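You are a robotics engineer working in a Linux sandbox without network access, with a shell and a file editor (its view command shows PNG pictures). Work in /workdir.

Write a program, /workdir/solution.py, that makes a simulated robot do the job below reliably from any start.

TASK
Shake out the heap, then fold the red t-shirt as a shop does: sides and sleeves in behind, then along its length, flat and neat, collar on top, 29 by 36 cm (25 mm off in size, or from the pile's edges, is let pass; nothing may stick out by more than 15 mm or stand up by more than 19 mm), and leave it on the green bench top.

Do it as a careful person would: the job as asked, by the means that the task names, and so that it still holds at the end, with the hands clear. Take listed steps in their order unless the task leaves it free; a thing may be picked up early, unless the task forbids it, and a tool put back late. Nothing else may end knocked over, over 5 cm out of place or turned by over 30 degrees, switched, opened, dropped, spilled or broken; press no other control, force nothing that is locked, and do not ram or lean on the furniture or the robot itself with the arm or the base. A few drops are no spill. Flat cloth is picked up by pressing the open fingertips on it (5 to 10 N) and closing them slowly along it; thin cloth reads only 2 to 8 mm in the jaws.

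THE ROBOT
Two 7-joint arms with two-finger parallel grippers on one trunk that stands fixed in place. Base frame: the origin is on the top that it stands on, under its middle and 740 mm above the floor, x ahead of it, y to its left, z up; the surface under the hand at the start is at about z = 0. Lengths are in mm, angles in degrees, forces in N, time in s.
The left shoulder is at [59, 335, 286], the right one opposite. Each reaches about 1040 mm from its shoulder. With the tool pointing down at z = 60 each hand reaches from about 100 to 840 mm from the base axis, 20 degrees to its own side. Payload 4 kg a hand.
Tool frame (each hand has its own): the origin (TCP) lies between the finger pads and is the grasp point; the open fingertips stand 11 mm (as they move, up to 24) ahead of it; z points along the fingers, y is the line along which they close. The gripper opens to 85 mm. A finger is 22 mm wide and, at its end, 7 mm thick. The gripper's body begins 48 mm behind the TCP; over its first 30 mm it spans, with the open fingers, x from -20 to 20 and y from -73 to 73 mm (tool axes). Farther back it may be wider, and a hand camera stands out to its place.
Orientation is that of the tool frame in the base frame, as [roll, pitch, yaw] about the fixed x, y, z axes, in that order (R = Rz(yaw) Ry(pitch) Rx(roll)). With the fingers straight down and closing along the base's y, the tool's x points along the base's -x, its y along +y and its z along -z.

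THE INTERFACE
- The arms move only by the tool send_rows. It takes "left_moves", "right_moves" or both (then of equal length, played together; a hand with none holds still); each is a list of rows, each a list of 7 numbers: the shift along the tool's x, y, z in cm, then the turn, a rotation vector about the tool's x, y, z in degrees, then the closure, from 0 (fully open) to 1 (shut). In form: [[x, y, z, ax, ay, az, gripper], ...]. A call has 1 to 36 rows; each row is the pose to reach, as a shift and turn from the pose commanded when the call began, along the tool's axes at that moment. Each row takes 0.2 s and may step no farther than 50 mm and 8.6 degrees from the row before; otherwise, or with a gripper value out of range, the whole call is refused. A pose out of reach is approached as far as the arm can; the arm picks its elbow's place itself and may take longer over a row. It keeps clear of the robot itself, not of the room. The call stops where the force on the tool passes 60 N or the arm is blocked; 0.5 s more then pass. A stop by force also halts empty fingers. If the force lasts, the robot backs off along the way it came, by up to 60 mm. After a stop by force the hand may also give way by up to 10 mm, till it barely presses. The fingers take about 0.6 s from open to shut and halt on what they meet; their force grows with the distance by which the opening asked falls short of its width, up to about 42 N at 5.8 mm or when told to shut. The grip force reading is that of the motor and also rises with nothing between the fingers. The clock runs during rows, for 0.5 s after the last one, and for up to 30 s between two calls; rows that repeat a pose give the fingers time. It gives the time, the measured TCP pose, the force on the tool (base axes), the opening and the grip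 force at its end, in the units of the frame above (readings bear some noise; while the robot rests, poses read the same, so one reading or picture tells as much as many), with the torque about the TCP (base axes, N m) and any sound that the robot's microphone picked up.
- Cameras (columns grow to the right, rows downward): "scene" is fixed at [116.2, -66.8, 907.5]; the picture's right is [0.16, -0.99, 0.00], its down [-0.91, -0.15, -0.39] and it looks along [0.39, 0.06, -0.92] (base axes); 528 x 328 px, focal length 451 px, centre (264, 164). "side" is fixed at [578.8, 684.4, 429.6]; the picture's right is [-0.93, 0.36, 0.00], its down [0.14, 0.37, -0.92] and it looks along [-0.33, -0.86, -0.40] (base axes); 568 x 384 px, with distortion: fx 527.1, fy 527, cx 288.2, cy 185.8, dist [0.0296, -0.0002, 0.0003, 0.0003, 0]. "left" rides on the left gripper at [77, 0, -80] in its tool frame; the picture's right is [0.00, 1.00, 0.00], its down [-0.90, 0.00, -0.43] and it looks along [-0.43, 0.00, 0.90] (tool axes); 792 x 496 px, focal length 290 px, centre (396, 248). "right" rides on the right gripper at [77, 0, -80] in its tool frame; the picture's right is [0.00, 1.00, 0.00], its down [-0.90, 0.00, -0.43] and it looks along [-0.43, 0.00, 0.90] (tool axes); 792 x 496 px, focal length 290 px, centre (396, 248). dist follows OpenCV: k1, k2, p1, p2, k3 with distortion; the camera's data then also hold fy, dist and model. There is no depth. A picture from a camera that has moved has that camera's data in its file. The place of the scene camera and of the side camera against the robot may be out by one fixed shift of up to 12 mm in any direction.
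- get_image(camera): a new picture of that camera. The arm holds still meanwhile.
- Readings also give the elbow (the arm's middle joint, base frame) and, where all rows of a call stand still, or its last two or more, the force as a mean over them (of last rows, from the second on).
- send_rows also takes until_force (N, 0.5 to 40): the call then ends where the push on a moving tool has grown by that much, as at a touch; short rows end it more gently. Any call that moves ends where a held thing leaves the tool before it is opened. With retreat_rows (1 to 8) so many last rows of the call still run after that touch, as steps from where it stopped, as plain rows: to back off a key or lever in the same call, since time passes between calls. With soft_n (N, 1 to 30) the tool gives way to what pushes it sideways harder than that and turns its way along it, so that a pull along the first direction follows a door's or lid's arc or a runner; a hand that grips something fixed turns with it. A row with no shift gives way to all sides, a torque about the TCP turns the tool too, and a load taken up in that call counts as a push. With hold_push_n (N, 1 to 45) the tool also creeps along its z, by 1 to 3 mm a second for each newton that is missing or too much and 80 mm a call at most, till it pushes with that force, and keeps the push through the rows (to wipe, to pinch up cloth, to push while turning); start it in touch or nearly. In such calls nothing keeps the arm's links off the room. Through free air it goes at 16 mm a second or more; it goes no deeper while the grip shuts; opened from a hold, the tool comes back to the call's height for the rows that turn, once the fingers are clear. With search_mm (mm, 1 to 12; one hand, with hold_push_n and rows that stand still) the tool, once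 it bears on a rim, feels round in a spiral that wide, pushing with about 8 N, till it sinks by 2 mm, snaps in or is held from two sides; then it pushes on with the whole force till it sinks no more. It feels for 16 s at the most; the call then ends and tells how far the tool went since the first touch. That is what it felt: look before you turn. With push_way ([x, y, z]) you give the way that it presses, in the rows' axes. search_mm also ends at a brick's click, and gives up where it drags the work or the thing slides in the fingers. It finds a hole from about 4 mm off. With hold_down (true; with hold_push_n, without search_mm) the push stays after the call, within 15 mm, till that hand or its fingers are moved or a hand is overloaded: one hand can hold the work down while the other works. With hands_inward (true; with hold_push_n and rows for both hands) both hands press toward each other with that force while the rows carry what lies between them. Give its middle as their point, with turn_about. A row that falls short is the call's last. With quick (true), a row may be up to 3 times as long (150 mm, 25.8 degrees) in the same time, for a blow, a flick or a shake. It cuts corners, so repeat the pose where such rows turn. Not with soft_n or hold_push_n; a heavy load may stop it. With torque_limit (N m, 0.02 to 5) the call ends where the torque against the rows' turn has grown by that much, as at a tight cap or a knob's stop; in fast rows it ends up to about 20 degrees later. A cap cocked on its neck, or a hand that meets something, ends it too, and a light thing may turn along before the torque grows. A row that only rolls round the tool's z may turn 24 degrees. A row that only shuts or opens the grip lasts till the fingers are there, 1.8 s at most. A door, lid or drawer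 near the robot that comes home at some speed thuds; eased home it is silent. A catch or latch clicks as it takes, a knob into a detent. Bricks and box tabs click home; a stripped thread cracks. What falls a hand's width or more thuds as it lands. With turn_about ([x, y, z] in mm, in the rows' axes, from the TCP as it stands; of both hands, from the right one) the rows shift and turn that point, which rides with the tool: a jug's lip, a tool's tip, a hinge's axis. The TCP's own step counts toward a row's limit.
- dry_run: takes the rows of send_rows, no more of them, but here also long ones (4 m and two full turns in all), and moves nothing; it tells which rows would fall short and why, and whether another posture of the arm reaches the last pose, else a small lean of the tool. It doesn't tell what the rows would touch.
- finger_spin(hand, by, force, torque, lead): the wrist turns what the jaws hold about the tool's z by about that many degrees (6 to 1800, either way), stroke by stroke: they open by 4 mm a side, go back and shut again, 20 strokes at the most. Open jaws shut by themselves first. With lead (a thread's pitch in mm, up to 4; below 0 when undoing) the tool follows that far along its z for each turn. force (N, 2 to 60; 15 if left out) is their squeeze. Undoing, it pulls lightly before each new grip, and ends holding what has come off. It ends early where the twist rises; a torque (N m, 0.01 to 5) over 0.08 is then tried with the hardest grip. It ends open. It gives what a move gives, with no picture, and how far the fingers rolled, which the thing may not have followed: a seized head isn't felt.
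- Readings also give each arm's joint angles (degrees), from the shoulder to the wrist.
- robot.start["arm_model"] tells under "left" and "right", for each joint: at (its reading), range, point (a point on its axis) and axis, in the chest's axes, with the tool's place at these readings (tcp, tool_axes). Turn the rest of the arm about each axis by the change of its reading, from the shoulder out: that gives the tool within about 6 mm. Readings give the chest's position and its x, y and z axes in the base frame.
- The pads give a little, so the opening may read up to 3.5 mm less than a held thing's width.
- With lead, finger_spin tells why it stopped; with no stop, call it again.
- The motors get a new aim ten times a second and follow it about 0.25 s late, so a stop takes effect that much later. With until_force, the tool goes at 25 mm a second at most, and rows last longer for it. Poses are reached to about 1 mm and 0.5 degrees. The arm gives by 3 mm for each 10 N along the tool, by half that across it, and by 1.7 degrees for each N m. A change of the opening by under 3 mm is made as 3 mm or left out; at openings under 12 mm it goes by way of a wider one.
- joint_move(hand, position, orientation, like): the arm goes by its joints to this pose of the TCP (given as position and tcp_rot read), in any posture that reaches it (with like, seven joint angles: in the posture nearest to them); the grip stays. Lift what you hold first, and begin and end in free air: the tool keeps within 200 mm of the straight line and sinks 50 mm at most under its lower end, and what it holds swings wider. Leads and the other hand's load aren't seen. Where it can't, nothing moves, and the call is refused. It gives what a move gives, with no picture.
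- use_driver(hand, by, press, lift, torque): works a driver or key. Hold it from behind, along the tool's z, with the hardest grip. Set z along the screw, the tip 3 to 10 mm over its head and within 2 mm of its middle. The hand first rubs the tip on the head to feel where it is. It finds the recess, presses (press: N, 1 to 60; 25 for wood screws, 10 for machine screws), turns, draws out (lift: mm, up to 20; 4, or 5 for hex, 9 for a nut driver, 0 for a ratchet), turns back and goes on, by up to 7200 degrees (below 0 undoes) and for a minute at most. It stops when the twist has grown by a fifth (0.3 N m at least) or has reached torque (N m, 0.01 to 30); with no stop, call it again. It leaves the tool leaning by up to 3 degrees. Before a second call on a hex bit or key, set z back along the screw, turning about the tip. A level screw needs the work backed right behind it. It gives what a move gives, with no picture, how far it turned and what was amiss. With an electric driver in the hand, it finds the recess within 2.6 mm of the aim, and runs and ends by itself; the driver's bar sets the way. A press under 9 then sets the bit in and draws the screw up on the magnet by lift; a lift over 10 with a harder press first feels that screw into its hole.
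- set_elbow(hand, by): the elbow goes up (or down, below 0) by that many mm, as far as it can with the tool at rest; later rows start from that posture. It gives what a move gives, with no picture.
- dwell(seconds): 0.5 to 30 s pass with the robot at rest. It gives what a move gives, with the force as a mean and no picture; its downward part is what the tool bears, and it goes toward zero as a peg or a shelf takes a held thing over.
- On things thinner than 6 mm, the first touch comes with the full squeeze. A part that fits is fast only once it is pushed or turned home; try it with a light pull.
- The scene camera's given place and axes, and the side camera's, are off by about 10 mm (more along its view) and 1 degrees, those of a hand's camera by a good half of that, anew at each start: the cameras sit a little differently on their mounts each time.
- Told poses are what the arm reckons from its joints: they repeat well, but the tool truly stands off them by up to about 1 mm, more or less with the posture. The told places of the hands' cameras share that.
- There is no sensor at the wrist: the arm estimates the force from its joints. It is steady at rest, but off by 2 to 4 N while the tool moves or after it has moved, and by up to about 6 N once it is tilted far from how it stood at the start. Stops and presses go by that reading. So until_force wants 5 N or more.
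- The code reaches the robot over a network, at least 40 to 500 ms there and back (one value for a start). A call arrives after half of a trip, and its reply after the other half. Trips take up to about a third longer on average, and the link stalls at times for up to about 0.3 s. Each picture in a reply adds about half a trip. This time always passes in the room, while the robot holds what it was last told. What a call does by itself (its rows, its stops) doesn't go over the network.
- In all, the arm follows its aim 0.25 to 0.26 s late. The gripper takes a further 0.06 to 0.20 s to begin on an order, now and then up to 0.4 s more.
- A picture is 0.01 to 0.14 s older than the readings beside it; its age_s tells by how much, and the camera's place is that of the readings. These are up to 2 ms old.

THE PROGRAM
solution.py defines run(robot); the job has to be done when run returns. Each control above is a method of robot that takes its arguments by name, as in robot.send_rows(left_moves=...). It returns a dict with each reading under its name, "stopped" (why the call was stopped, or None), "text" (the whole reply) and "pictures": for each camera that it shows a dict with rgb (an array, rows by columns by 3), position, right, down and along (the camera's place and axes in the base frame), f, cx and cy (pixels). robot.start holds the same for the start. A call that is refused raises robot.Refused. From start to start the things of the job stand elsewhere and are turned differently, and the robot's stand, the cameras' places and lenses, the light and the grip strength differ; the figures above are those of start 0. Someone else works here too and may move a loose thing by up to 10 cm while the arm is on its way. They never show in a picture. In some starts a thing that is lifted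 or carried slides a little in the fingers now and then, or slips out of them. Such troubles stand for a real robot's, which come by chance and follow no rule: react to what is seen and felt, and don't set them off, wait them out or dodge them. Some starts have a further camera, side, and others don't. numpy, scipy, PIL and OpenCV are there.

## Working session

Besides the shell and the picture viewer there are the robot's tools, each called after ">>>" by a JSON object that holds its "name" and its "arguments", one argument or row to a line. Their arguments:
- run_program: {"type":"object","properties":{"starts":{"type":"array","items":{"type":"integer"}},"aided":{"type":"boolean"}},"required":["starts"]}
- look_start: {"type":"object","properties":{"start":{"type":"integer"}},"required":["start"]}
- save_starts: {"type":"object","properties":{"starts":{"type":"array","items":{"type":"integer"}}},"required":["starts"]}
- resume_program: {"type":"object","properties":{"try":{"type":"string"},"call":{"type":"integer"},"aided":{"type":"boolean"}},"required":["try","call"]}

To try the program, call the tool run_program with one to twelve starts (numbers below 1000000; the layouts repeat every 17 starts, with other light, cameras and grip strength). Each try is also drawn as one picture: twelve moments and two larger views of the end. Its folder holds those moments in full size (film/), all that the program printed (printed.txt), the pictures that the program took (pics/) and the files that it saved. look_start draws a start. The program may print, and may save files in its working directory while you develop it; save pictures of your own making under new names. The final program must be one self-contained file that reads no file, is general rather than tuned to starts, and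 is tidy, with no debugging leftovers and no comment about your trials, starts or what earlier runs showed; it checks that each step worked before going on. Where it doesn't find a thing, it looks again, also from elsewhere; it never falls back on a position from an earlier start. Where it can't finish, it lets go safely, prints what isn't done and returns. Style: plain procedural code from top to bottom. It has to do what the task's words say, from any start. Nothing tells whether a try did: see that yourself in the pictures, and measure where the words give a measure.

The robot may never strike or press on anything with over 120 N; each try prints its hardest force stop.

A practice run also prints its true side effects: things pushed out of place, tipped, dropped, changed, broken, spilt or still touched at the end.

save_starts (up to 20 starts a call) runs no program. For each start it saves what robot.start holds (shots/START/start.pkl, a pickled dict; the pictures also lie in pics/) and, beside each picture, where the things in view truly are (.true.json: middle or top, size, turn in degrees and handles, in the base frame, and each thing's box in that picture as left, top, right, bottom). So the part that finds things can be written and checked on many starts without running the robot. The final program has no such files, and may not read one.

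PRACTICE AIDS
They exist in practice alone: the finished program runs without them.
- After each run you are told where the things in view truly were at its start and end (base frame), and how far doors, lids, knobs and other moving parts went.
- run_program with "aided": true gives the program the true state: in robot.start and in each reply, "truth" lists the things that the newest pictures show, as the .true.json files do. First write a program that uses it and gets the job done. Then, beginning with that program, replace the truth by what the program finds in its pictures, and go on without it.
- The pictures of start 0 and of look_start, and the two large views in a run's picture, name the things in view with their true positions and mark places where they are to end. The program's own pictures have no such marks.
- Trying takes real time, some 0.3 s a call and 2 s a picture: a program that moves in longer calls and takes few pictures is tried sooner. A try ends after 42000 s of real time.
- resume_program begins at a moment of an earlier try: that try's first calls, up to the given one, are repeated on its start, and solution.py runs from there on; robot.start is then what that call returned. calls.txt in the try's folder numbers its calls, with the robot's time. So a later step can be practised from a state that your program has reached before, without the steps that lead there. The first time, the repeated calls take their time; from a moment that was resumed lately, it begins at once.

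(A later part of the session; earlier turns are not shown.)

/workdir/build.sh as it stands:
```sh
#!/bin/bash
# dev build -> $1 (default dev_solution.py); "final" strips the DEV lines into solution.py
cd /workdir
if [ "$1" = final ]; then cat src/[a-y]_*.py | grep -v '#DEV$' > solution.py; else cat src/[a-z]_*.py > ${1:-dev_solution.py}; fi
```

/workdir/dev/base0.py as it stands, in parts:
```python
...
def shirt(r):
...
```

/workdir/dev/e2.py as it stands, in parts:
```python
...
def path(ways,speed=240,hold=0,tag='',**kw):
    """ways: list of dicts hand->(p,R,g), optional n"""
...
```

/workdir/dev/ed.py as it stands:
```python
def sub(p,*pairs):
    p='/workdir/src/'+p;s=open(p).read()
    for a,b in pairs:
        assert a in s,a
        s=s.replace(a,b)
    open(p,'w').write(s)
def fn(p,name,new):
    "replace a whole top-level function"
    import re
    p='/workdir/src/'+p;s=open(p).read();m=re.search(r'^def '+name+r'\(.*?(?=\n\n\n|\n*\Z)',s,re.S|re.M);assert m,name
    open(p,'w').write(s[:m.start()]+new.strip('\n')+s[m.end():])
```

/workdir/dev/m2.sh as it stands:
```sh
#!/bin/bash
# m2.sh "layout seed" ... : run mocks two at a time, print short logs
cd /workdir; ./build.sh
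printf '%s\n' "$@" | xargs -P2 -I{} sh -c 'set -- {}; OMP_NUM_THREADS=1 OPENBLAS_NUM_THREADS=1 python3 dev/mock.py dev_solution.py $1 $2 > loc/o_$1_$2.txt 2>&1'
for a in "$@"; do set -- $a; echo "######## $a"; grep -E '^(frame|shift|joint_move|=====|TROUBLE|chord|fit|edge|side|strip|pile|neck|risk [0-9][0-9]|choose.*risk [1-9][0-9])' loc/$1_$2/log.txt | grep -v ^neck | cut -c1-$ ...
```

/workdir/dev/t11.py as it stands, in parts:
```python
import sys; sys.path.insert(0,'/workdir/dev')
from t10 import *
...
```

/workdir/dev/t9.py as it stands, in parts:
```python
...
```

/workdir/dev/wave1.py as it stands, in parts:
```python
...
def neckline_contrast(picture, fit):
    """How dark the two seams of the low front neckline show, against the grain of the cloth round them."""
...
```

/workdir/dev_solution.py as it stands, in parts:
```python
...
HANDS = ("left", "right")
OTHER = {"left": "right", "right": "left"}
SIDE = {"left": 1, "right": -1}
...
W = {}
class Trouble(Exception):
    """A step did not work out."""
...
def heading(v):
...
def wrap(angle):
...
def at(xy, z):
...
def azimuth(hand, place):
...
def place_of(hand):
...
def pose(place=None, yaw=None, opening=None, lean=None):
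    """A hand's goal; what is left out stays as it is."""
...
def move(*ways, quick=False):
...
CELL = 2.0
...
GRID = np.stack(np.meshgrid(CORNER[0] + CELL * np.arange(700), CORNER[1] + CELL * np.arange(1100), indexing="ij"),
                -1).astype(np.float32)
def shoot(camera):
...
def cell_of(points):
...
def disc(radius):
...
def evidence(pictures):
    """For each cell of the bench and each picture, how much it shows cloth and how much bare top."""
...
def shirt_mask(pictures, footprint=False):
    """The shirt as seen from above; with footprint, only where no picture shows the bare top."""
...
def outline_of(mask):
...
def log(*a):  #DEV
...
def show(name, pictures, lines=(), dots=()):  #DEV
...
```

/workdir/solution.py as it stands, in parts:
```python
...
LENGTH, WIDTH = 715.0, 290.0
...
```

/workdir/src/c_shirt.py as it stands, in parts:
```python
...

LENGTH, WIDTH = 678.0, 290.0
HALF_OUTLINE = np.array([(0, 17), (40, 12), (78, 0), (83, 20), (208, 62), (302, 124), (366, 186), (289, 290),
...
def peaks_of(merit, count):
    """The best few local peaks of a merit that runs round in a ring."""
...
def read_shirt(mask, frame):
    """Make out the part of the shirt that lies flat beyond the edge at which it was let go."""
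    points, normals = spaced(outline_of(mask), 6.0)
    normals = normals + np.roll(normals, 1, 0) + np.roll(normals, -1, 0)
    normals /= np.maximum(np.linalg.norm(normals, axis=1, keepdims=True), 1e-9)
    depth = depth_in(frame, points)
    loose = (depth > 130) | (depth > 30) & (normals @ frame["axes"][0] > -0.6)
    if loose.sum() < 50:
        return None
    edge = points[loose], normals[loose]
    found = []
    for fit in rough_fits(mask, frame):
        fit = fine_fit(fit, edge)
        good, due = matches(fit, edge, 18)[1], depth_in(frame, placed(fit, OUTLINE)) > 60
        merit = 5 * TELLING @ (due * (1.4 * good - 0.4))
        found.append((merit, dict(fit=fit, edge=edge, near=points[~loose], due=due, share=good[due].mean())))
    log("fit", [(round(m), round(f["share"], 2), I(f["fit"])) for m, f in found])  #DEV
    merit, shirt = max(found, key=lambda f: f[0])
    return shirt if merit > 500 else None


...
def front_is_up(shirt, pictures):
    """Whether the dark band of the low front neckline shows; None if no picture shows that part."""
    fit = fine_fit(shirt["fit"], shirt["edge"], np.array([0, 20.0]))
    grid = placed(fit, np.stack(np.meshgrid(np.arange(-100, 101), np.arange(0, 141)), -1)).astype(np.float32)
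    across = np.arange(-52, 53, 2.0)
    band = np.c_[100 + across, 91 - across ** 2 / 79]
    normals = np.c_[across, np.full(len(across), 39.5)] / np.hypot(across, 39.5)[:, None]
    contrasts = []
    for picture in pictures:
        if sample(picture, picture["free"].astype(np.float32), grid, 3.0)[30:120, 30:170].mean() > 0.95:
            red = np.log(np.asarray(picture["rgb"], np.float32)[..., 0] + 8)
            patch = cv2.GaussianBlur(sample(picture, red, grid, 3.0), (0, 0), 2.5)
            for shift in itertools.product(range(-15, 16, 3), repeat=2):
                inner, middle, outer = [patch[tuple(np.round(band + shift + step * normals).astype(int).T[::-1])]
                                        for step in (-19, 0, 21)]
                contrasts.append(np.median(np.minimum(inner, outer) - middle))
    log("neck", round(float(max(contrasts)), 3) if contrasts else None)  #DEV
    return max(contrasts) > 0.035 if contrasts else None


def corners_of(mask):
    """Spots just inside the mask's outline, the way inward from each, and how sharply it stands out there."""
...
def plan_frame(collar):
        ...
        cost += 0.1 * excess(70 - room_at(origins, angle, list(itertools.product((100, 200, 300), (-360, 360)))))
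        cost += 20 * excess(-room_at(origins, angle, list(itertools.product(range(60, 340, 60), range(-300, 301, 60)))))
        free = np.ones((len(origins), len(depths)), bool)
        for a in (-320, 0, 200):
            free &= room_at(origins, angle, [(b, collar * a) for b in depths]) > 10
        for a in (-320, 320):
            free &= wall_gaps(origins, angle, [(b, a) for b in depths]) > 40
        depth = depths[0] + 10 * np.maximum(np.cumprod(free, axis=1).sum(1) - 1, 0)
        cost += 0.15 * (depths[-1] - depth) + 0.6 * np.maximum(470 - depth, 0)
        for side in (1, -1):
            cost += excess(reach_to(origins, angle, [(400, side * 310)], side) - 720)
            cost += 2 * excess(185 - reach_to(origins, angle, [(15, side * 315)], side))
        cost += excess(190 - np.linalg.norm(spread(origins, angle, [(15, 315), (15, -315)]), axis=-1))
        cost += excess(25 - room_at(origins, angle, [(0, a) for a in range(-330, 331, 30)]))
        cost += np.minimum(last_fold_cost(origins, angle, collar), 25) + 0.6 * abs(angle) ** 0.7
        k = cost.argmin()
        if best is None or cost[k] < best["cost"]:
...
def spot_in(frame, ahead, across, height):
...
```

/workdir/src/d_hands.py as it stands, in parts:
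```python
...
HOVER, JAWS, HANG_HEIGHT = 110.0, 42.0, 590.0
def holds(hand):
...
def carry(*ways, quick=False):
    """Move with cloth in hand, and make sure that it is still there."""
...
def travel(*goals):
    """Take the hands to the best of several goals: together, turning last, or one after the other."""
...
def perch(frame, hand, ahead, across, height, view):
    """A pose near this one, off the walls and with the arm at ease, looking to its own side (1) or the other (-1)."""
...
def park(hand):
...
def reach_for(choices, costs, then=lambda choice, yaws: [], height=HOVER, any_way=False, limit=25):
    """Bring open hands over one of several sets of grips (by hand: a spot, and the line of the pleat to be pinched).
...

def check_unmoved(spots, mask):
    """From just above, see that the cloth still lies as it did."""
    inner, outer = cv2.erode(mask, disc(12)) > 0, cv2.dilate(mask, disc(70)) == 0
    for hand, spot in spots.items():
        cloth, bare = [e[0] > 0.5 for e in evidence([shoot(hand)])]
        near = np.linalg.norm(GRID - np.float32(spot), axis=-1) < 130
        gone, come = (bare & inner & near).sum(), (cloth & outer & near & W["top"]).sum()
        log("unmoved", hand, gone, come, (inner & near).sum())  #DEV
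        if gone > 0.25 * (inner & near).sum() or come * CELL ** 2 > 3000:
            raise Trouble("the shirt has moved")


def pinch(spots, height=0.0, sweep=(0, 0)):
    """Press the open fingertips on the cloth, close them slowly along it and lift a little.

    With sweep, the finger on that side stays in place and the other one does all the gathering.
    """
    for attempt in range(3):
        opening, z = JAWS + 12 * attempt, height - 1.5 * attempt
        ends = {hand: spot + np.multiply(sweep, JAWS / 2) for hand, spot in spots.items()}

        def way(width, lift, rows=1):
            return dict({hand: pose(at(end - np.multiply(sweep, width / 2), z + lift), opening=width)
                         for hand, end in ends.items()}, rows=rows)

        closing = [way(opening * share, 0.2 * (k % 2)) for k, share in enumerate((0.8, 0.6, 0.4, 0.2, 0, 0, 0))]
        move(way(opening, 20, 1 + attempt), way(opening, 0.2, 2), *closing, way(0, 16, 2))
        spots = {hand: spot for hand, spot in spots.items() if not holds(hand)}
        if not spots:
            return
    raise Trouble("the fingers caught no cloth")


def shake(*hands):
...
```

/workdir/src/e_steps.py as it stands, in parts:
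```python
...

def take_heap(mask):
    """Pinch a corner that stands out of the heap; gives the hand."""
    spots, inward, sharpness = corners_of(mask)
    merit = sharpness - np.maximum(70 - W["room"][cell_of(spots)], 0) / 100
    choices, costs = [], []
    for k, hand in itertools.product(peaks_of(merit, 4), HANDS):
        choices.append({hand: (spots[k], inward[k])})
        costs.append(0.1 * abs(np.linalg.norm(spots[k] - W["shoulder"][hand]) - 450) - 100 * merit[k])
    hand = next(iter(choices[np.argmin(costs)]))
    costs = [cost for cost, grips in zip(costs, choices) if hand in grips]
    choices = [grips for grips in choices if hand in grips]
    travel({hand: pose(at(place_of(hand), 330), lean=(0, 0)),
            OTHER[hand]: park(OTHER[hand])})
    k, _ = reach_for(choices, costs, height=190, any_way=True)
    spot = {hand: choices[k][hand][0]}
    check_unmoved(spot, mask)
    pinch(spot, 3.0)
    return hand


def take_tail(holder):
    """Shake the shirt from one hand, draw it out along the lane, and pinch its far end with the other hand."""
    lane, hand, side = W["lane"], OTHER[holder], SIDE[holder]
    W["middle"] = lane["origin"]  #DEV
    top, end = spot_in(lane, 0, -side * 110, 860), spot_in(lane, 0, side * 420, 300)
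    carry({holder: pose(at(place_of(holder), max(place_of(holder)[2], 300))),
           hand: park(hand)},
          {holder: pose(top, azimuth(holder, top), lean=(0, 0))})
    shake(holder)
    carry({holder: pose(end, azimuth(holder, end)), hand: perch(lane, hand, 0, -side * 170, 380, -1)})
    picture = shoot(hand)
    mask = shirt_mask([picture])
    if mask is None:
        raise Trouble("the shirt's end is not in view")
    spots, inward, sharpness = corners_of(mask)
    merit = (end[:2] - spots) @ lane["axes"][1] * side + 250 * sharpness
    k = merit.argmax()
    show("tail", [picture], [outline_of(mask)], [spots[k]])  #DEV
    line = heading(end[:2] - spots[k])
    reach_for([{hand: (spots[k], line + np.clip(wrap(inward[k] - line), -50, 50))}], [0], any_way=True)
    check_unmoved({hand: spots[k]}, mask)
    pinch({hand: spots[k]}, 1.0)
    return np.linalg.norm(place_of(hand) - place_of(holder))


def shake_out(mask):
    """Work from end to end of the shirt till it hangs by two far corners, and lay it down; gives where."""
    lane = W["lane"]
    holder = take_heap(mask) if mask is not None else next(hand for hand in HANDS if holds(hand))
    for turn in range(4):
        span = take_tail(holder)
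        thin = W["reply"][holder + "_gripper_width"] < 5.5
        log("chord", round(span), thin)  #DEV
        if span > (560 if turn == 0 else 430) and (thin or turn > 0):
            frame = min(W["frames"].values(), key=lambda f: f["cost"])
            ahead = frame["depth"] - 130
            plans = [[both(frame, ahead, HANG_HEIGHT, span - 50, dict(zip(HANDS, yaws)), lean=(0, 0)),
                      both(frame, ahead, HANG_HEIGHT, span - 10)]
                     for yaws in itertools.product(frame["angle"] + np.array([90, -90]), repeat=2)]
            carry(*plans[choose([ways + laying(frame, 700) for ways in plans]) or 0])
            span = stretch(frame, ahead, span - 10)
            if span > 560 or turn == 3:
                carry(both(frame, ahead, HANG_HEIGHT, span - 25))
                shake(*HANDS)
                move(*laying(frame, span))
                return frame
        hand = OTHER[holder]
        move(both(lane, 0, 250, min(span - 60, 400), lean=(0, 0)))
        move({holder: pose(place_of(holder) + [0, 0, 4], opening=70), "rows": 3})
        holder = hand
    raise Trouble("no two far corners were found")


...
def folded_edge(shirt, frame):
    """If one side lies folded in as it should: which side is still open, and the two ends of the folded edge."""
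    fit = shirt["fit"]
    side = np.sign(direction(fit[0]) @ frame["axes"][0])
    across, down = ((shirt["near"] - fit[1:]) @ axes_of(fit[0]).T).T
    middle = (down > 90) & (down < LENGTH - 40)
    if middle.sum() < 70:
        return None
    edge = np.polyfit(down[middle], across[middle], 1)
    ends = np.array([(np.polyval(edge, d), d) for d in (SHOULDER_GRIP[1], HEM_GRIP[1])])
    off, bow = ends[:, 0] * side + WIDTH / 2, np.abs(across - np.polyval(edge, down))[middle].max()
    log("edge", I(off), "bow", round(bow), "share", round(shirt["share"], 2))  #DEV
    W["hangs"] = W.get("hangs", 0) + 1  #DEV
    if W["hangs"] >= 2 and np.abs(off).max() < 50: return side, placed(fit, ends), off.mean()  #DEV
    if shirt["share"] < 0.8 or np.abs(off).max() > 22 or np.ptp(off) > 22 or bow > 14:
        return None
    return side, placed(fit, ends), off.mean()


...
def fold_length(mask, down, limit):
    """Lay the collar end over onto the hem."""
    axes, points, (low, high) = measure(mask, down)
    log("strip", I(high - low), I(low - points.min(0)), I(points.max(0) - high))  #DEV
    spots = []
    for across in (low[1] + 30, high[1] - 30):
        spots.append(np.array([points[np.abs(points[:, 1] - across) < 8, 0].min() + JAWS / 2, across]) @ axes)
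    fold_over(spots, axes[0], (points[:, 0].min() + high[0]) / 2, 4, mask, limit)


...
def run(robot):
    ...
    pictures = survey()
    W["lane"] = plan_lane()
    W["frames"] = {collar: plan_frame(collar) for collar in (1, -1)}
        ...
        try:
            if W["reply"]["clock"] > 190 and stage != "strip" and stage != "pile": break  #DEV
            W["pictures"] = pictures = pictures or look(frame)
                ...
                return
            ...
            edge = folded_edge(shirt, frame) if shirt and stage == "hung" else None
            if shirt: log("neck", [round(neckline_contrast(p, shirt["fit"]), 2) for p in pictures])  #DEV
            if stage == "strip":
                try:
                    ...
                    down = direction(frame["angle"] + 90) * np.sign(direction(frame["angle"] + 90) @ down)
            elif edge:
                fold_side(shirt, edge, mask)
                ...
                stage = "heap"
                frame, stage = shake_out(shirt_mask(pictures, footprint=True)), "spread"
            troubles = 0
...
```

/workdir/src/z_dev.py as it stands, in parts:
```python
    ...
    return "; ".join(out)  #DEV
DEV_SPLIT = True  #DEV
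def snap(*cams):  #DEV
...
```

View /workdir/v/a.png

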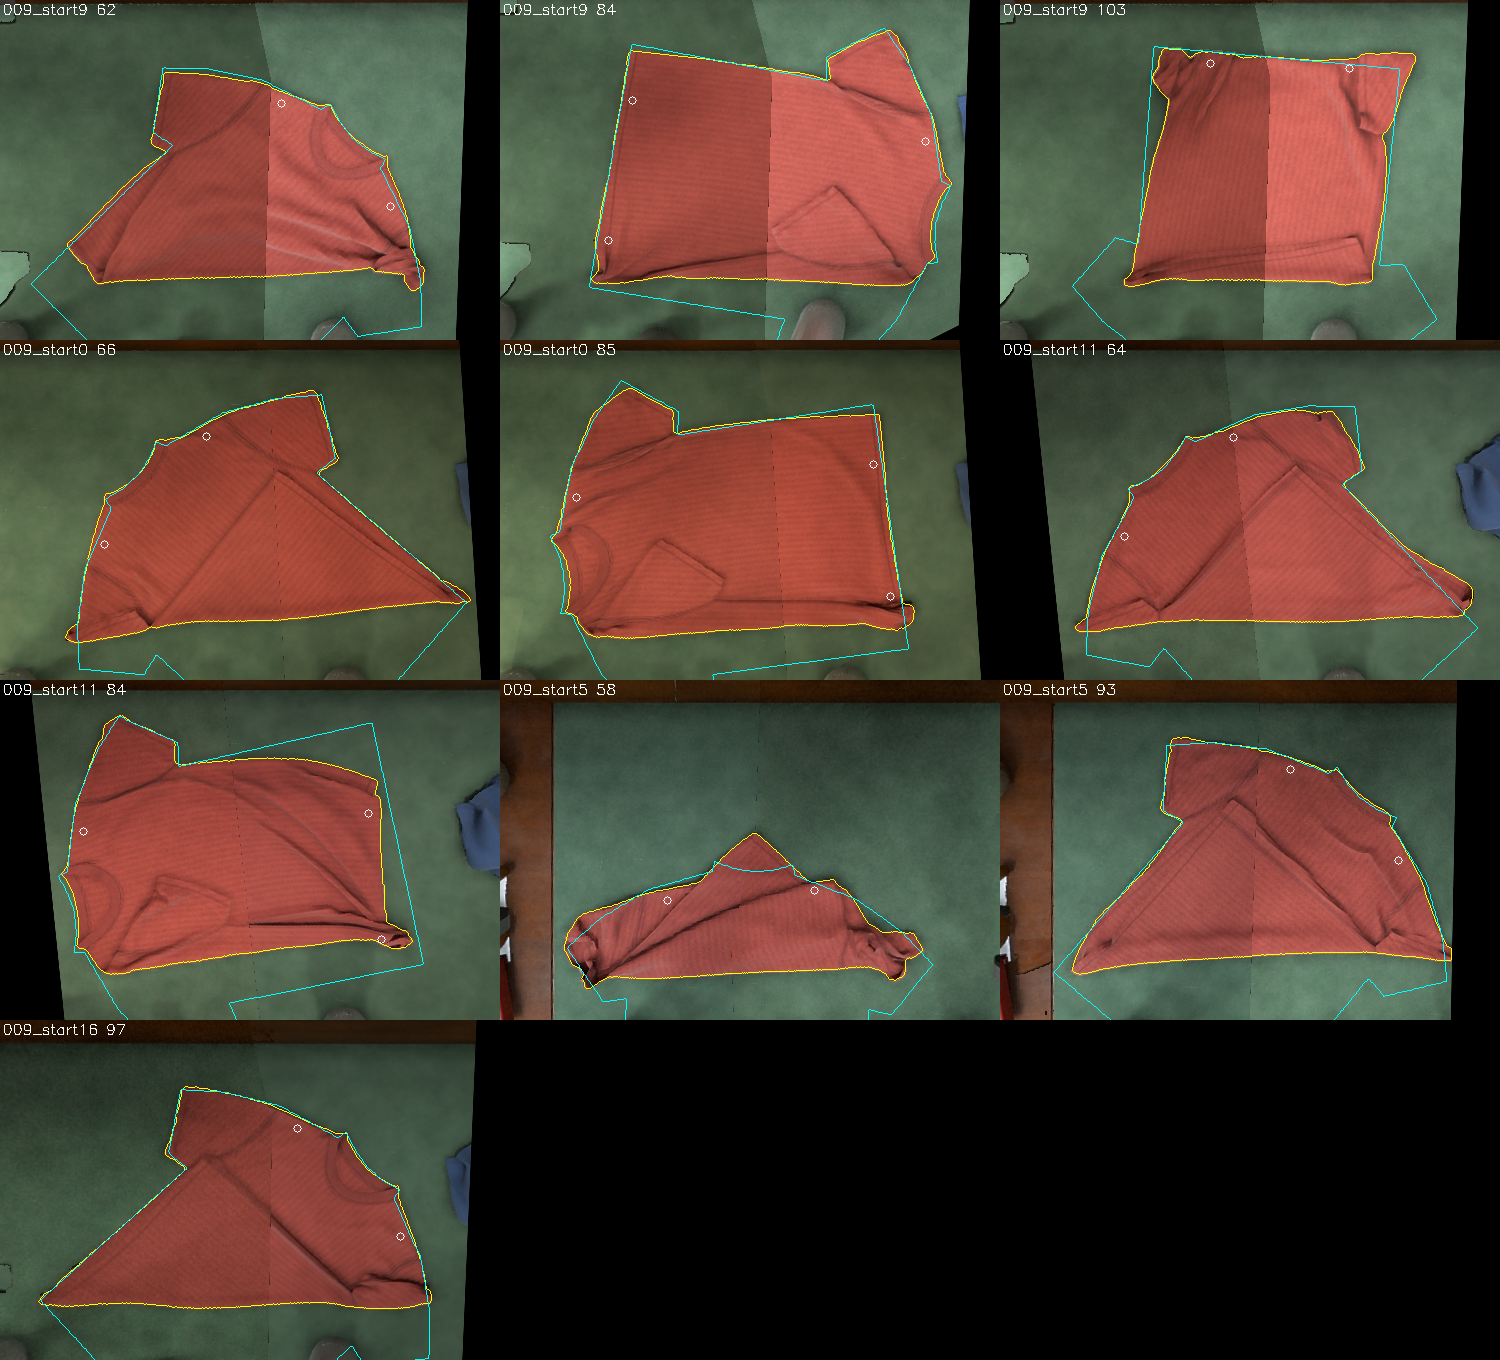

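```bash
cd /workdir && cat > /tmp/e.py <<'EOF'
import sys; sys.path.insert(0,'/workdir/dev')
from ed import *
sub('c_shirt.py',
 ('across = np.arange(-52, 53, 2.0)','across = np.linspace(-62, 62, 60)'),
 ('contrasts.append(np.median(np.minimum(inner, outer) - middle))','contrasts.append(np.median((np.minimum(inner, outer) - middle).reshape(3, -1), axis=1).min())'),
 ('> 0.035 if contrasts','> 0.028 if contrasts'),
 ('merit > 500','merit > 750'),
 ('0.15 * (depths[-1] - depth) + 0.6','0.22 * (depths[-1] - depth) + 0.6'))
sub('d_hands.py',
 ('''            return dict({hand: pose(at(end - np.multiply(sweep, width / 2), z + lift), opening=width)
''','''            return dict({hand: pose(at(end - np.multiply(sweep, max(width - 9, 0) / 2), z + lift), opening=width)
'''),
 ('np.multiply(sweep, JAWS / 2) for','np.multiply(sweep, (JAWS - 9) / 2) for'),
 ('''        closing = [way(opening * share, 0.2 * (k % 2)) for k, share in enumerate((0.8, 0.6, 0.4, 0.2, 0, 0, 0))]
        move(way(opening, 20, 1 + attempt), way(opening, 0.2, 2), *closing, way(0, 16, 2))
''','''        closing = [way(width, 0) for width in (*np.linspace(opening, 9, 5)[1:], 0)]
        move(way(opening, 20, 1 + attempt), way(opening, 0, 2), *closing, way(0, 1.5), way(0, 16, 2))
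'''))
fn('d_hands.py','check_unmoved','''
def check_unmoved(spots, mask):
    """From just above, see that the cloth still lies as it did; gives the pictures."""
    inner, outer = cv2.erode(mask, disc(12)) > 0, cv2.dilate(mask, disc(70)) == 0
    pictures = [shoot(hand) for hand in spots]
    for picture, spot in zip(pictures, spots.values()):
        cloth, bare = [e[0] > 0.5 for e in evidence([picture])]
        near = np.linalg.norm(GRID - np.float32(spot), axis=-1) < 130
        gone, come = (bare & inner & near).sum(), (cloth & outer & near & W["top"]).sum()
        log("unmoved", picture["name"], gone, come, (inner & near).sum())  #DEV
        if gone > 0.25 * (inner & near).sum() or come * CELL ** 2 > 3000:
            raise Trouble("the shirt has moved")
    return pictures
''')
fn('e_steps.py','take_heap','''
def corner_again(spot, pictures):
    """With a picture from just above it, find the corner at a spot once more."""
    mask = shirt_mask(pictures, footprint=True)
    if mask is not None:
        spots, _, sharpness = corners_of(mask)
        apart = np.linalg.norm(spots - spot, axis=1)
        k = (apart - 250 * sharpness).argmin()
        show("corner", pictures[-1:], [outline_of(mask)], [spot, spots[k]])  #DEV
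        if apart[k] < 130:
            return spots[k]
    raise Trouble("the shirt is not where it was seen")


def take_heap(pictures):
    """Pinch a corner that stands out of the heap; gives the hand."""
    mask = shirt_mask(pictures, footprint=True)
    spots, inward, sharpness = corners_of(mask)
    merit = sharpness - np.maximum(70 - W["room"][cell_of(spots)], 0) / 100
    choices, costs = [], []
    for k, hand in itertools.product(peaks_of(merit, 4), HANDS):
        choices.append({hand: (spots[k], inward[k])})
        costs.append(0.1 * abs(np.linalg.norm(spots[k] - W["shoulder"][hand]) - 450) - 100 * merit[k])
    hand = next(iter(choices[np.argmin(costs)]))
    costs = [cost for cost, grips in zip(costs, choices) if hand in grips]
    choices = [grips for grips in choices if hand in grips]
    travel({hand: pose(at(place_of(hand), 330), lean=(0, 0)), OTHER[hand]: park(OTHER[hand])})
    k, _ = reach_for(choices, costs, height=190, any_way=True)
    spot = choices[k][hand][0]
    pinch({hand: corner_again(spot, pictures + check_unmoved({hand: spot}, mask))}, 3.0)
    return hand
''')
fn('e_steps.py','take_tail','''
def take_tail(holder, height):
    """Shake the shirt from one hand, draw it out along the lane, and pinch its far end with the other hand."""
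    lane, hand, side = W["lane"], OTHER[holder], SIDE[holder]
    W["middle"] = lane["origin"]  #DEV
    top, end = spot_in(lane, 0, -side * 200, 850), spot_in(lane, 0, side * 420, height)
    carry({holder: pose(at(place_of(holder), max(place_of(holder)[2], 300))), hand: park(hand)},
          {holder: pose(top, azimuth(holder, top), lean=(0, 0))})
    shake(holder)
    halfway = at((top + end) / 2, height + 90)
    carry({holder: pose(halfway, azimuth(holder, halfway))},
          {holder: pose(end, azimuth(holder, end)), hand: perch(lane, hand, 0, -side * 170, 380, -1)})
    pictures = [shoot(hand)]
    mask = shirt_mask(pictures)
    if mask is None:
        raise Trouble("the shirt's end is not in view")
    spots, inward, sharpness = corners_of(mask)
    k = ((end[:2] - spots) @ lane["axes"][1] * side + 250 * sharpness).argmax()
    show("tail", pictures, [outline_of(mask)], [spots[k]])  #DEV
    line = heading(end[:2] - spots[k])
    reach_for([{hand: (spots[k], line + np.clip(wrap(inward[k] - line), -50, 50))}], [0], any_way=True)
    pinch({hand: corner_again(spots[k], pictures + [shoot(hand)])}, 1.0)
    return np.linalg.norm(place_of(hand) - place_of(holder))
''')
sub('e_steps.py',
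 ('def shake_out(mask):','def shake_out(pictures):'),
 ('holder = take_heap(mask) if mask is not None else next(hand for hand in HANDS if holds(hand))','holder = take_heap(pictures)'),
 ('span = take_tail(holder)','span = take_tail(holder, 400 if turn else 180)'),
 ('if span > (560 if turn == 0 else 430) and (thin or turn > 0):','if span > (620, 540, 500, 0)[turn] and (thin or turn > 0):'),
 ('shake_out(shirt_mask(pictures, footprint=True))','shake_out(pictures)'),
 ('''            if shirt: log("neck", [round(neckline_contrast(p, shirt["fit"]), 2) for p in pictures])  #DEV
''','''            if shirt and not edge: front_is_up(shirt, pictures)  #DEV
'''),
 ('            elif edge:','            elif edge and front_is_up(shirt, pictures) is False:'),
 ('''    W["hangs"] = W.get("hangs", 0) + 1  #DEV
    if W["hangs"] >= 2 and np.abs(off).max() < 50:''','''    W["hangs"] = W.get("hangs", 0) + 1  #DEV
    if W["hangs"] >= 2 and np.abs(off).max() < 40:'''),
 ('(points[:, 0].min() + high[0]) / 2','points[:, 0].min() + PILE_LENGTH'),
 ('> 190 and','> 230 and'))
sub('c_shirt.py',('LENGTH, WIDTH = 678.0, 290.0','LENGTH, WIDTH, PILE_LENGTH = 678.0, 290.0, 360.0'))
EOF
python3 /tmp/e.py; ./build.sh; python3 dev/t11.py 009_start{9,0,11,5,16} | grep neck; python3 dev/t9.py 008_start{0,5,9,16} | grep frame;  grep -n "^LEN" dev/cloth.py
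```

```text
009_start9 62 neck 0.048
009_start9 84 neck -0.014
009_start0 66 neck -0.009
009_start0 85 neck 0.046
009_start11 64 neck -0.02
009_start11 84 neck 0.063
009_start5 93 neck -0.005
009_start16 97 neck 0.082
frame 1 {'cost': 30, 'origin': [170, -160], 'angle': 0, 'depth': 530}
frame -1 {'cost': 36, 'origin': [138, -184], 'angle': 0, 'depth': 560}
frame 1 {'cost': 37, 'origin': [210, -112], 'angle': 0, 'depth': 490}
frame -1 {'cost': 35, 'origin': [218, 104], 'angle': 0, 'depth': 480}
frame 1 {'cost': 28, 'origin': [178, -160], 'angle': 0, 'depth': 520}
frame -1 {'cost': 34, 'origin': [146, -172], 'angle': 0, 'depth': 550}
frame 1 {'cost': 42, 'origin': [170, -160], 'angle': 0, 'depth': 480}
frame -1 {'cost': 48, 'origin': [138, -184], 'angle': 0, 'depth': 510}
165:LEN=715
```

```bash
cd /workdir && sed -i 's/> 0.028 if/> 0.02 if/' src/c_shirt.py && sed -i 's/^LEN=715/LEN=678/' dev/cloth.py && rm -rf dev/heaps && cat > /tmp/e.py <<'EOF'
import sys; sys.path.insert(0,'/workdir/dev')
from ed import *
sub('c_shirt.py',('    return max(contrasts) > 0.02','    if DEV_ANYFACE: return False  #DEV\n    return max(contrasts) > 0.02'))
sub('z_dev.py',('DEV_SPLIT = True','DEV_SPLIT = DEV_ANYFACE = True'))
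EOF
python3 /tmp/e.py; N=22 W=190 dev/m2.sh "12 1" "13 2" "2 3" "9 4" | sed 's/np.float64//g'
```

```text
######## 12 1
frame 1 {'cost': 55, 'origin': [226, 344], 'angle': 0, 'depth': 470}
frame -1 {'cost': 55, 'origin': [226, 380], 'angle': 0, 'depth': 470}
===== heap 19.2
chord 510 True
chord 609 True
===== spread 93.7
fit [(1409, (1.0), [41, 514, 79]), (302, (0.45), [105, 521, 405]), (404, (0.56), [248, -28, 465])]
side 1 1.0 0.0 turn -33
side -1 1.0 0.0 turn 161
choose 2 of 4 risk 26 rows 69 left room 14 row 44 at [696, 679, 448, 90, 42, 0, 0]; right short 26 row 19 at [582, 223, 110, -57, 42, -6, 9] q [46, 76, 19, 2, -21, 98, -103]; right joint 4 0
===== hung 122.1
fit [(1244, (0.84), [353, 356, -8]), (798, (0.69), [203, 248, 641]), (378, (0.45), [63, 610, 245])]
edge [-28, -121] bow 32 share 0.84
side 1 1.0 1.0 turn 3
side -1 0.0 1.0 turn -162
===== hung 144.5
fit [(1387, (1.0), [1, 347, 22]), (805, (0.72), [208, 178, 667]), (302, (0.44), [65, 559, 299])]
edge [21, 15] bow 4 share 1.0
===== strip 160.5
strip [660, 280] [11, 3] [4, 4]
choose 3 of 8 risk 103 rows 51 right short 44 row 48 at [215, 738, 17, 3, 42, 0, 0] q [83, 99, 53, 2, -52, 7, -80]; right joint 4 0 row 46 at [217, 705, 14, 3, 42, 0, 0]; right room -18 row 
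choose 99 of 216 risk 101 rows 51 right short 44 row 48 at [215, 738, 17, 3, 42, 0, 0] q [83, 99, 53, 2, -52, 7, -80]; right joint 4 0 row 46 at [217, 705, 14, 3, 42, 0, 0]; right room -18 r
193.2 HIT arms -3
clock 207 awake 130 compute 12.0 real 122
######## 13 2
frame 1 {'cost': 66, 'origin': [122, -184], 'angle': 0, 'depth': 470}
frame -1 {'cost': 66, 'origin': [122, -184], 'angle': 0, 'depth': 470}
===== heap 18.0
chord 322 True
chord 575 True
===== spread 97.6
fit [(1542, (1.0), [131, 493, 46]), (312, (0.43), [66, 452, -277]), (177, (0.35), [14, 159, -523])]
side 1 1.0 0.0 turn -151
side -1 1.0 0.0 turn 42
===== hung 125.4
fit [(1309, (0.88), [187, 251, 198]), (821, (0.7), [338, 158, -457]), (401, (0.47), [118, 510, -51])]
edge [27, -128] bow 22 share 0.88
side 1 0.0 1.0 turn 174
side -1 1.0 1.0 turn -4
===== hung 149.3
fit [(1114, (0.89), [178, 242, 170]), (612, (0.63), [335, 76, -482]), (343, (0.46), [114, 454, -110])]
edge [25, 12] bow 5 share 0.89
===== strip 167.0
strip [660, 277] [14, 4] [3, 27]
choose 4 of 8 risk 48 rows 54 right room -14 row 32 at [125, -281, 217, -4, 0, 0, 0]; arms -5 row/balls [35, 10, 10] at [337, -356, 181, -4, 0, 0, 0] [121, -340, 183, -4, 0, 0, 0]
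choose 108 of 216 risk 48 rows 54 right room -14 row 32 at [125, -281, 217, -4, 0, 0, 0]; arms -5 row/balls [35, 10, 10] at [337, -356, 181, -4, 0, 0, 0] [121, -340, 183, -4, 0, 0, 0]
shift [104, -169] -4 to [287, -13] -4 8
clock 213 awake 129 compute 9.9 real 134
######## 2 3
frame 1 {'cost': 29, 'origin': [170, -160], 'angle': 0, 'depth': 520}
frame -1 {'cost': 34, 'origin': [146, -172], 'angle': 0, 'depth': 550}
===== heap 18.0
chord 485 True
chord 629 True
===== spread 95.6
fit [(1535, (1.0), [50, 543, -384]), (295, (0.42), [117, 488, -42]), (197, (0.36), [168, 201, 176])]
side 1 1.0 0.0 turn -45
side -1 1.0 0.0 turn 150
===== hung 122.1
fit [(1470, (1.0), [354, 278, -548]), (825, (0.69), [202, 185, 112]), (375, (0.46), [63, 535, -293])]
edge [-22, -129] bow 26 share 1.0
side 1 1.0 1.0 turn 5
side -1 0.0 0.92 turn -171
===== hung 146.7
fit [(1415, (1.0), [-1, 273, -534]), (796, (0.7), [207, 125, 113]), (322, (0.45), [64, 499, -255])]
edge [10, 7] bow 7 share 1.0
===== strip 163.0
strip [667, 278] [12, 2] [4, 6]
choose 7 of 8 risk 426 rows 51 left short 253 row 14 at [167, -482, 110, 0, 42, 21, 0] q [91, 69, 38, 2, -46, 117, -84]; left joint 6 0 row 7 at [283, -239, 269, -42, 62, 11, 0]; left room -
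choose 39 of 216 risk 240 rows 51 left short 132 row 9 at [393, -340, 204, -155, 54, 21, -9] q [76, 66, 54, 2, -42, 117, 90]; left joint 6 0 row 5 at [403, -184, 306, -128, 67, 13, -5]; arms
shift [138, -184] 0 to [309, -15] -4 9
clock 199 awake 127 compute 9.4 real 128
######## 9 4
frame 1 {'cost': 30, 'origin': [170, -160], 'angle': 0, 'depth': 520}
frame -1 {'cost': 34, 'origin': [138, -196], 'angle': 0, 'depth': 550}
===== heap 19.9
chord 373 True
chord 576 True
===== spread 97.1
fit [(569, (0.56), [143, 371, 122]), (402, (0.48), [18, 263, -464]), (318, (0.54), [219, -85, 112])]
chord 427 True
chord 535 True
chord 576 True
===== spread 201.5
fit [(1330, (0.83), [134, 535, 72]), (213, (0.37), [60, 497, -282]), (271, (0.42), [4, 136, -506])]
side 1 1.0 0.0 turn -156
side -1 1.0 0.0 turn 44
choose 0 of 4 risk 20 rows 61 right short 20 row 12 at [187, -496, 37, 46, 42, -8, -8] q [-68, 21, -16, 145, 19, 16, 81]; right joint 4 0 row 9 at [217, -485, 140, 50, 46, -7, -7]
clock 232 awake 174 compute 7.7 real 161
```

```bash
cd /workdir
./build.sh solution.py && cp solution.py dev/wave2.py
```

```text
(no output)
```

>>> {"name": "run_program", "arguments": {
  "starts": [2,5,9,11,12,13],
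  "aided": true
}}

```text
start 2: the program ran to its end; ended at 241 s after 131 calls; force stops 0; side effects: none; picture: runs/010_start2/film.png
truly, at the start (base frame, mm): green bench top top [348.0, -199.0, 0.0], turned 90.0 degrees; red t-shirt middle [524.0, 241.0, 44.0], its own corners (two of the hem, then the upper outer ends) [[617.0, 224.0, 5.0], [508.0, 226.0, 2.0], [636.0, 343.0, 12.0], [573.0, 165.0, 1.0]], the middle of its top edge [426.0, 303.0, 4.0], 12% lying open
truly, at the end (base frame, mm): green bench top top [348.0, -199.0, 0.0], turned 90.0 degrees; red t-shirt middle [309.0, -327.0, 14.0], its own corners (two of the hem, then the upper outer ends) [[375.0, -490.0, 14.0], [274.0, -488.0, 6.0], [307.0, -316.0, 5.0], [373.0, -303.0, 13.0]], the middle of its top edge [305.0, -432.0, 31.0], 28% lying open
truly, parts that move: brown carton right top flap turns from 90 (shut) to 0 (open) degrees: -0 at the start, -0 to -0 on the way, -0 at the end

start 5: the program ran to its end; ended at 275 s after 87 calls; force stops 0; side effects: none; picture: runs/010_start5/film.png
truly, at the start (base frame, mm): green bench top top [348.0, -149.0, 0.0], turned 90.0 degrees; red t-shirt middle [405.0, 314.0, 44.0], its own corners (two of the hem, then the upper outer ends) [[500.0, 308.0, 5.0], [392.0, 296.0, 2.0], [505.0, 428.0, 12.0], [464.0, 243.0, 1.0]], the middle of its top edge [301.0, 363.0, 4.0], 12% lying open; twine spool middle [588.0, 625.0, 39.0], turned 90.0 degrees; red tape gun middle [257.0, 619.0, 29.0], turned 10.0 degrees
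truly, at the end (base frame, mm): green bench top top [348.0, -149.0, 0.0], turned 90.0 degrees; red t-shirt middle [377.0, 66.0, 7.0], its own corners (two of the hem, then the upper outer ends) [[188.0, -263.0, 4.0], [461.0, -32.0, 2.0], [244.0, 406.0, 8.0], [652.0, -80.0, 11.0]], the middle of its top edge [544.0, 264.0, 2.0], 61% lying open; red tape gun middle [257.0, 619.0, 29.0], turned 10.0 degrees; twine spool middle [588.0, 625.0, 39.0], turned 90.0 degrees

start 9: the program ran to its end; ended at 241 s after 100 calls; force stops 0; side effects: none; picture: runs/010_start9/film.png
truly, at the start (base frame, mm): green bench top top [348.0, -249.0, 0.0], turned 90.0 degrees; red t-shirt middle [419.0, 195.0, 44.0], its own corners (two of the hem, then the upper outer ends) [[511.0, 216.0, 5.0], [411.0, 174.0, 2.0], [481.0, 333.0, 12.0], [496.0, 145.0, 1.0]], the middle of its top edge [305.0, 212.0, 4.0], 12% lying open
truly, at the end (base frame, mm): green bench top top [348.0, -249.0, 0.0], turned 90.0 degrees; red t-shirt middle [398.0, -88.0, 5.0], its own corners (two of the hem, then the upper outer ends) [[644.0, -401.0, 2.0], [186.0, -474.0, 8.0], [382.0, 56.0, 11.0], [654.0, 120.0, 1.0]], the middle of its top edge [323.0, 204.0, 2.0], 80% lying open; red tape gun middle [257.0, 519.0, 29.0], turned 10.0 degrees; blue shorts middle [475.0, -750.0, 33.0], its own corners (two of the hem, then the upper outer ends) [[520.0, -761.0, 1.0], [511.0, -631.0, 1.0], [407.0, -632.0, 6.0], [381.0, -781.0, 2.0]], the middle of its top edge [454.0, -675.0, 1.0], 18% lying open
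truly, parts that move: brown carton right top flap turns from 90 (shut) to 0 (open) degrees: -0 at the start, -0 to -0 on the way, -0 at the end; brown carton back top flap turns from 90 (shut) to 0 (open) degrees: 0 at the start, 0 to 0 on the way, 0 at the end; brown carton right wall turns from 90 (shut) to 0 (open) degrees: 2 at the start, 2 to 2 on the way, 2 at the end; brown carton back wall turns from 90 (shut) to 0 (open) degrees: 178 at the start, 178 to 178 on the way, 178 at the end

start 11: the program ran to its end; ended at 209 s after 116 calls; force stops 0; side effects: none; picture: runs/010_start11/film.png
truly, at the start (base frame, mm): green bench top top [348.0, -199.0, 0.0], turned 90.0 degrees; red t-shirt middle [526.0, 229.0, 44.0], its own corners (two of the hem, then the upper outer ends) [[620.0, 236.0, 4.0], [515.0, 209.0, 2.0], [608.0, 356.0, 12.0], [594.0, 167.0, 1.0]], the middle of its top edge [415.0, 262.0, 4.0], 12% lying open
truly, at the end (base frame, mm): green bench top top [348.0, -199.0, 0.0], turned 90.0 degrees; red t-shirt middle [327.0, -335.0, 14.0], its own corners (two of the hem, then the upper outer ends) [[401.0, -516.0, 8.0], [258.0, -500.0, 7.0], [241.0, -348.0, 17.0], [451.0, -316.0, 11.0]], the middle of its top edge [331.0, -486.0, 6.0], 29% lying open
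truly, parts that move: brown carton right top flap turns from 90 (shut) to 0 (open) degrees: -0 at the start, -0 to -0 on the way, -0 at the end

start 12: the program ran to its end; ended at 232 s after 112 calls; force stops 0; side effects: none; picture: runs/010_start12/film.png
truly, at the start (base frame, mm): green bench top top [348.0, 201.0, 0.0], turned 90.0 degrees; red t-shirt middle [522.0, 673.0, 44.0], its own corners (two of the hem, then the upper outer ends) [[616.0, 686.0, 4.0], [513.0, 653.0, 2.0], [595.0, 806.0, 12.0], [594.0, 617.0, 1.0]], the middle of its top edge [410.0, 699.0, 4.0], 12% lying open; blue shorts middle [474.0, -300.0, 33.0], its own corners (two of the hem, then the upper outer ends) [[520.0, -311.0, 1.0], [511.0, -181.0, 1.0], [406.0, -182.0, 6.0], [381.0, -331.0, 2.0]], the middle of its top edge [454.0, -225.0, 1.0], 18% lying open
truly, at the end (base frame, mm): green bench top top [348.0, 201.0, 0.0], turned 90.0 degrees; red t-shirt middle [298.0, 372.0, 13.0], its own corners (two of the hem, then the upper outer ends) [[362.0, 535.0, 10.0], [189.0, 577.0, 11.0], [187.0, 355.0, 9.0], [466.0, 353.0, 8.0]], the middle of its top edge [289.0, 533.0, 5.0], 29% lying open

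start 13: the program ran to its end; ended at 288 s after 142 calls; force stops 0; side effects: none; picture: runs/010_start13/film.png
truly, at the start (base frame, mm): green bench top top [248.0, -199.0, 0.0], turned 90.0 degrees; red t-shirt middle [425.0, 228.0, 44.0], its own corners (two of the hem, then the upper outer ends) [[519.0, 241.0, 5.0], [416.0, 208.0, 2.0], [499.0, 361.0, 12.0], [497.0, 172.0, 1.0]], the middle of its top edge [313.0, 254.0, 4.0], 12% lying open
truly, at the end (base frame, mm): green bench top top [248.0, -199.0, 0.0], turned 90.0 degrees; red t-shirt middle [271.0, -240.0, 8.0], its own corners (two of the hem, then the upper outer ends) [[167.0, 160.0, 2.0], [473.0, -40.0, 10.0], [402.0, -455.0, 2.0], [433.0, -265.0, 9.0]], the middle of its top edge [166.0, -507.0, 16.0], 55% lying open; blue shorts middle [375.0, -701.0, 33.0], its own corners (two of the hem, then the upper outer ends) [[420.0, -711.0, 1.0], [410.0, -580.0, 1.0], [306.0, -582.0, 6.0], [281.0, -731.0, 2.0]], the middle of its top edge [354.0, -625.0, 1.0], 18% lying open; red tape gun middle [157.0, 569.0, 29.0], turned 10.0 degrees
```

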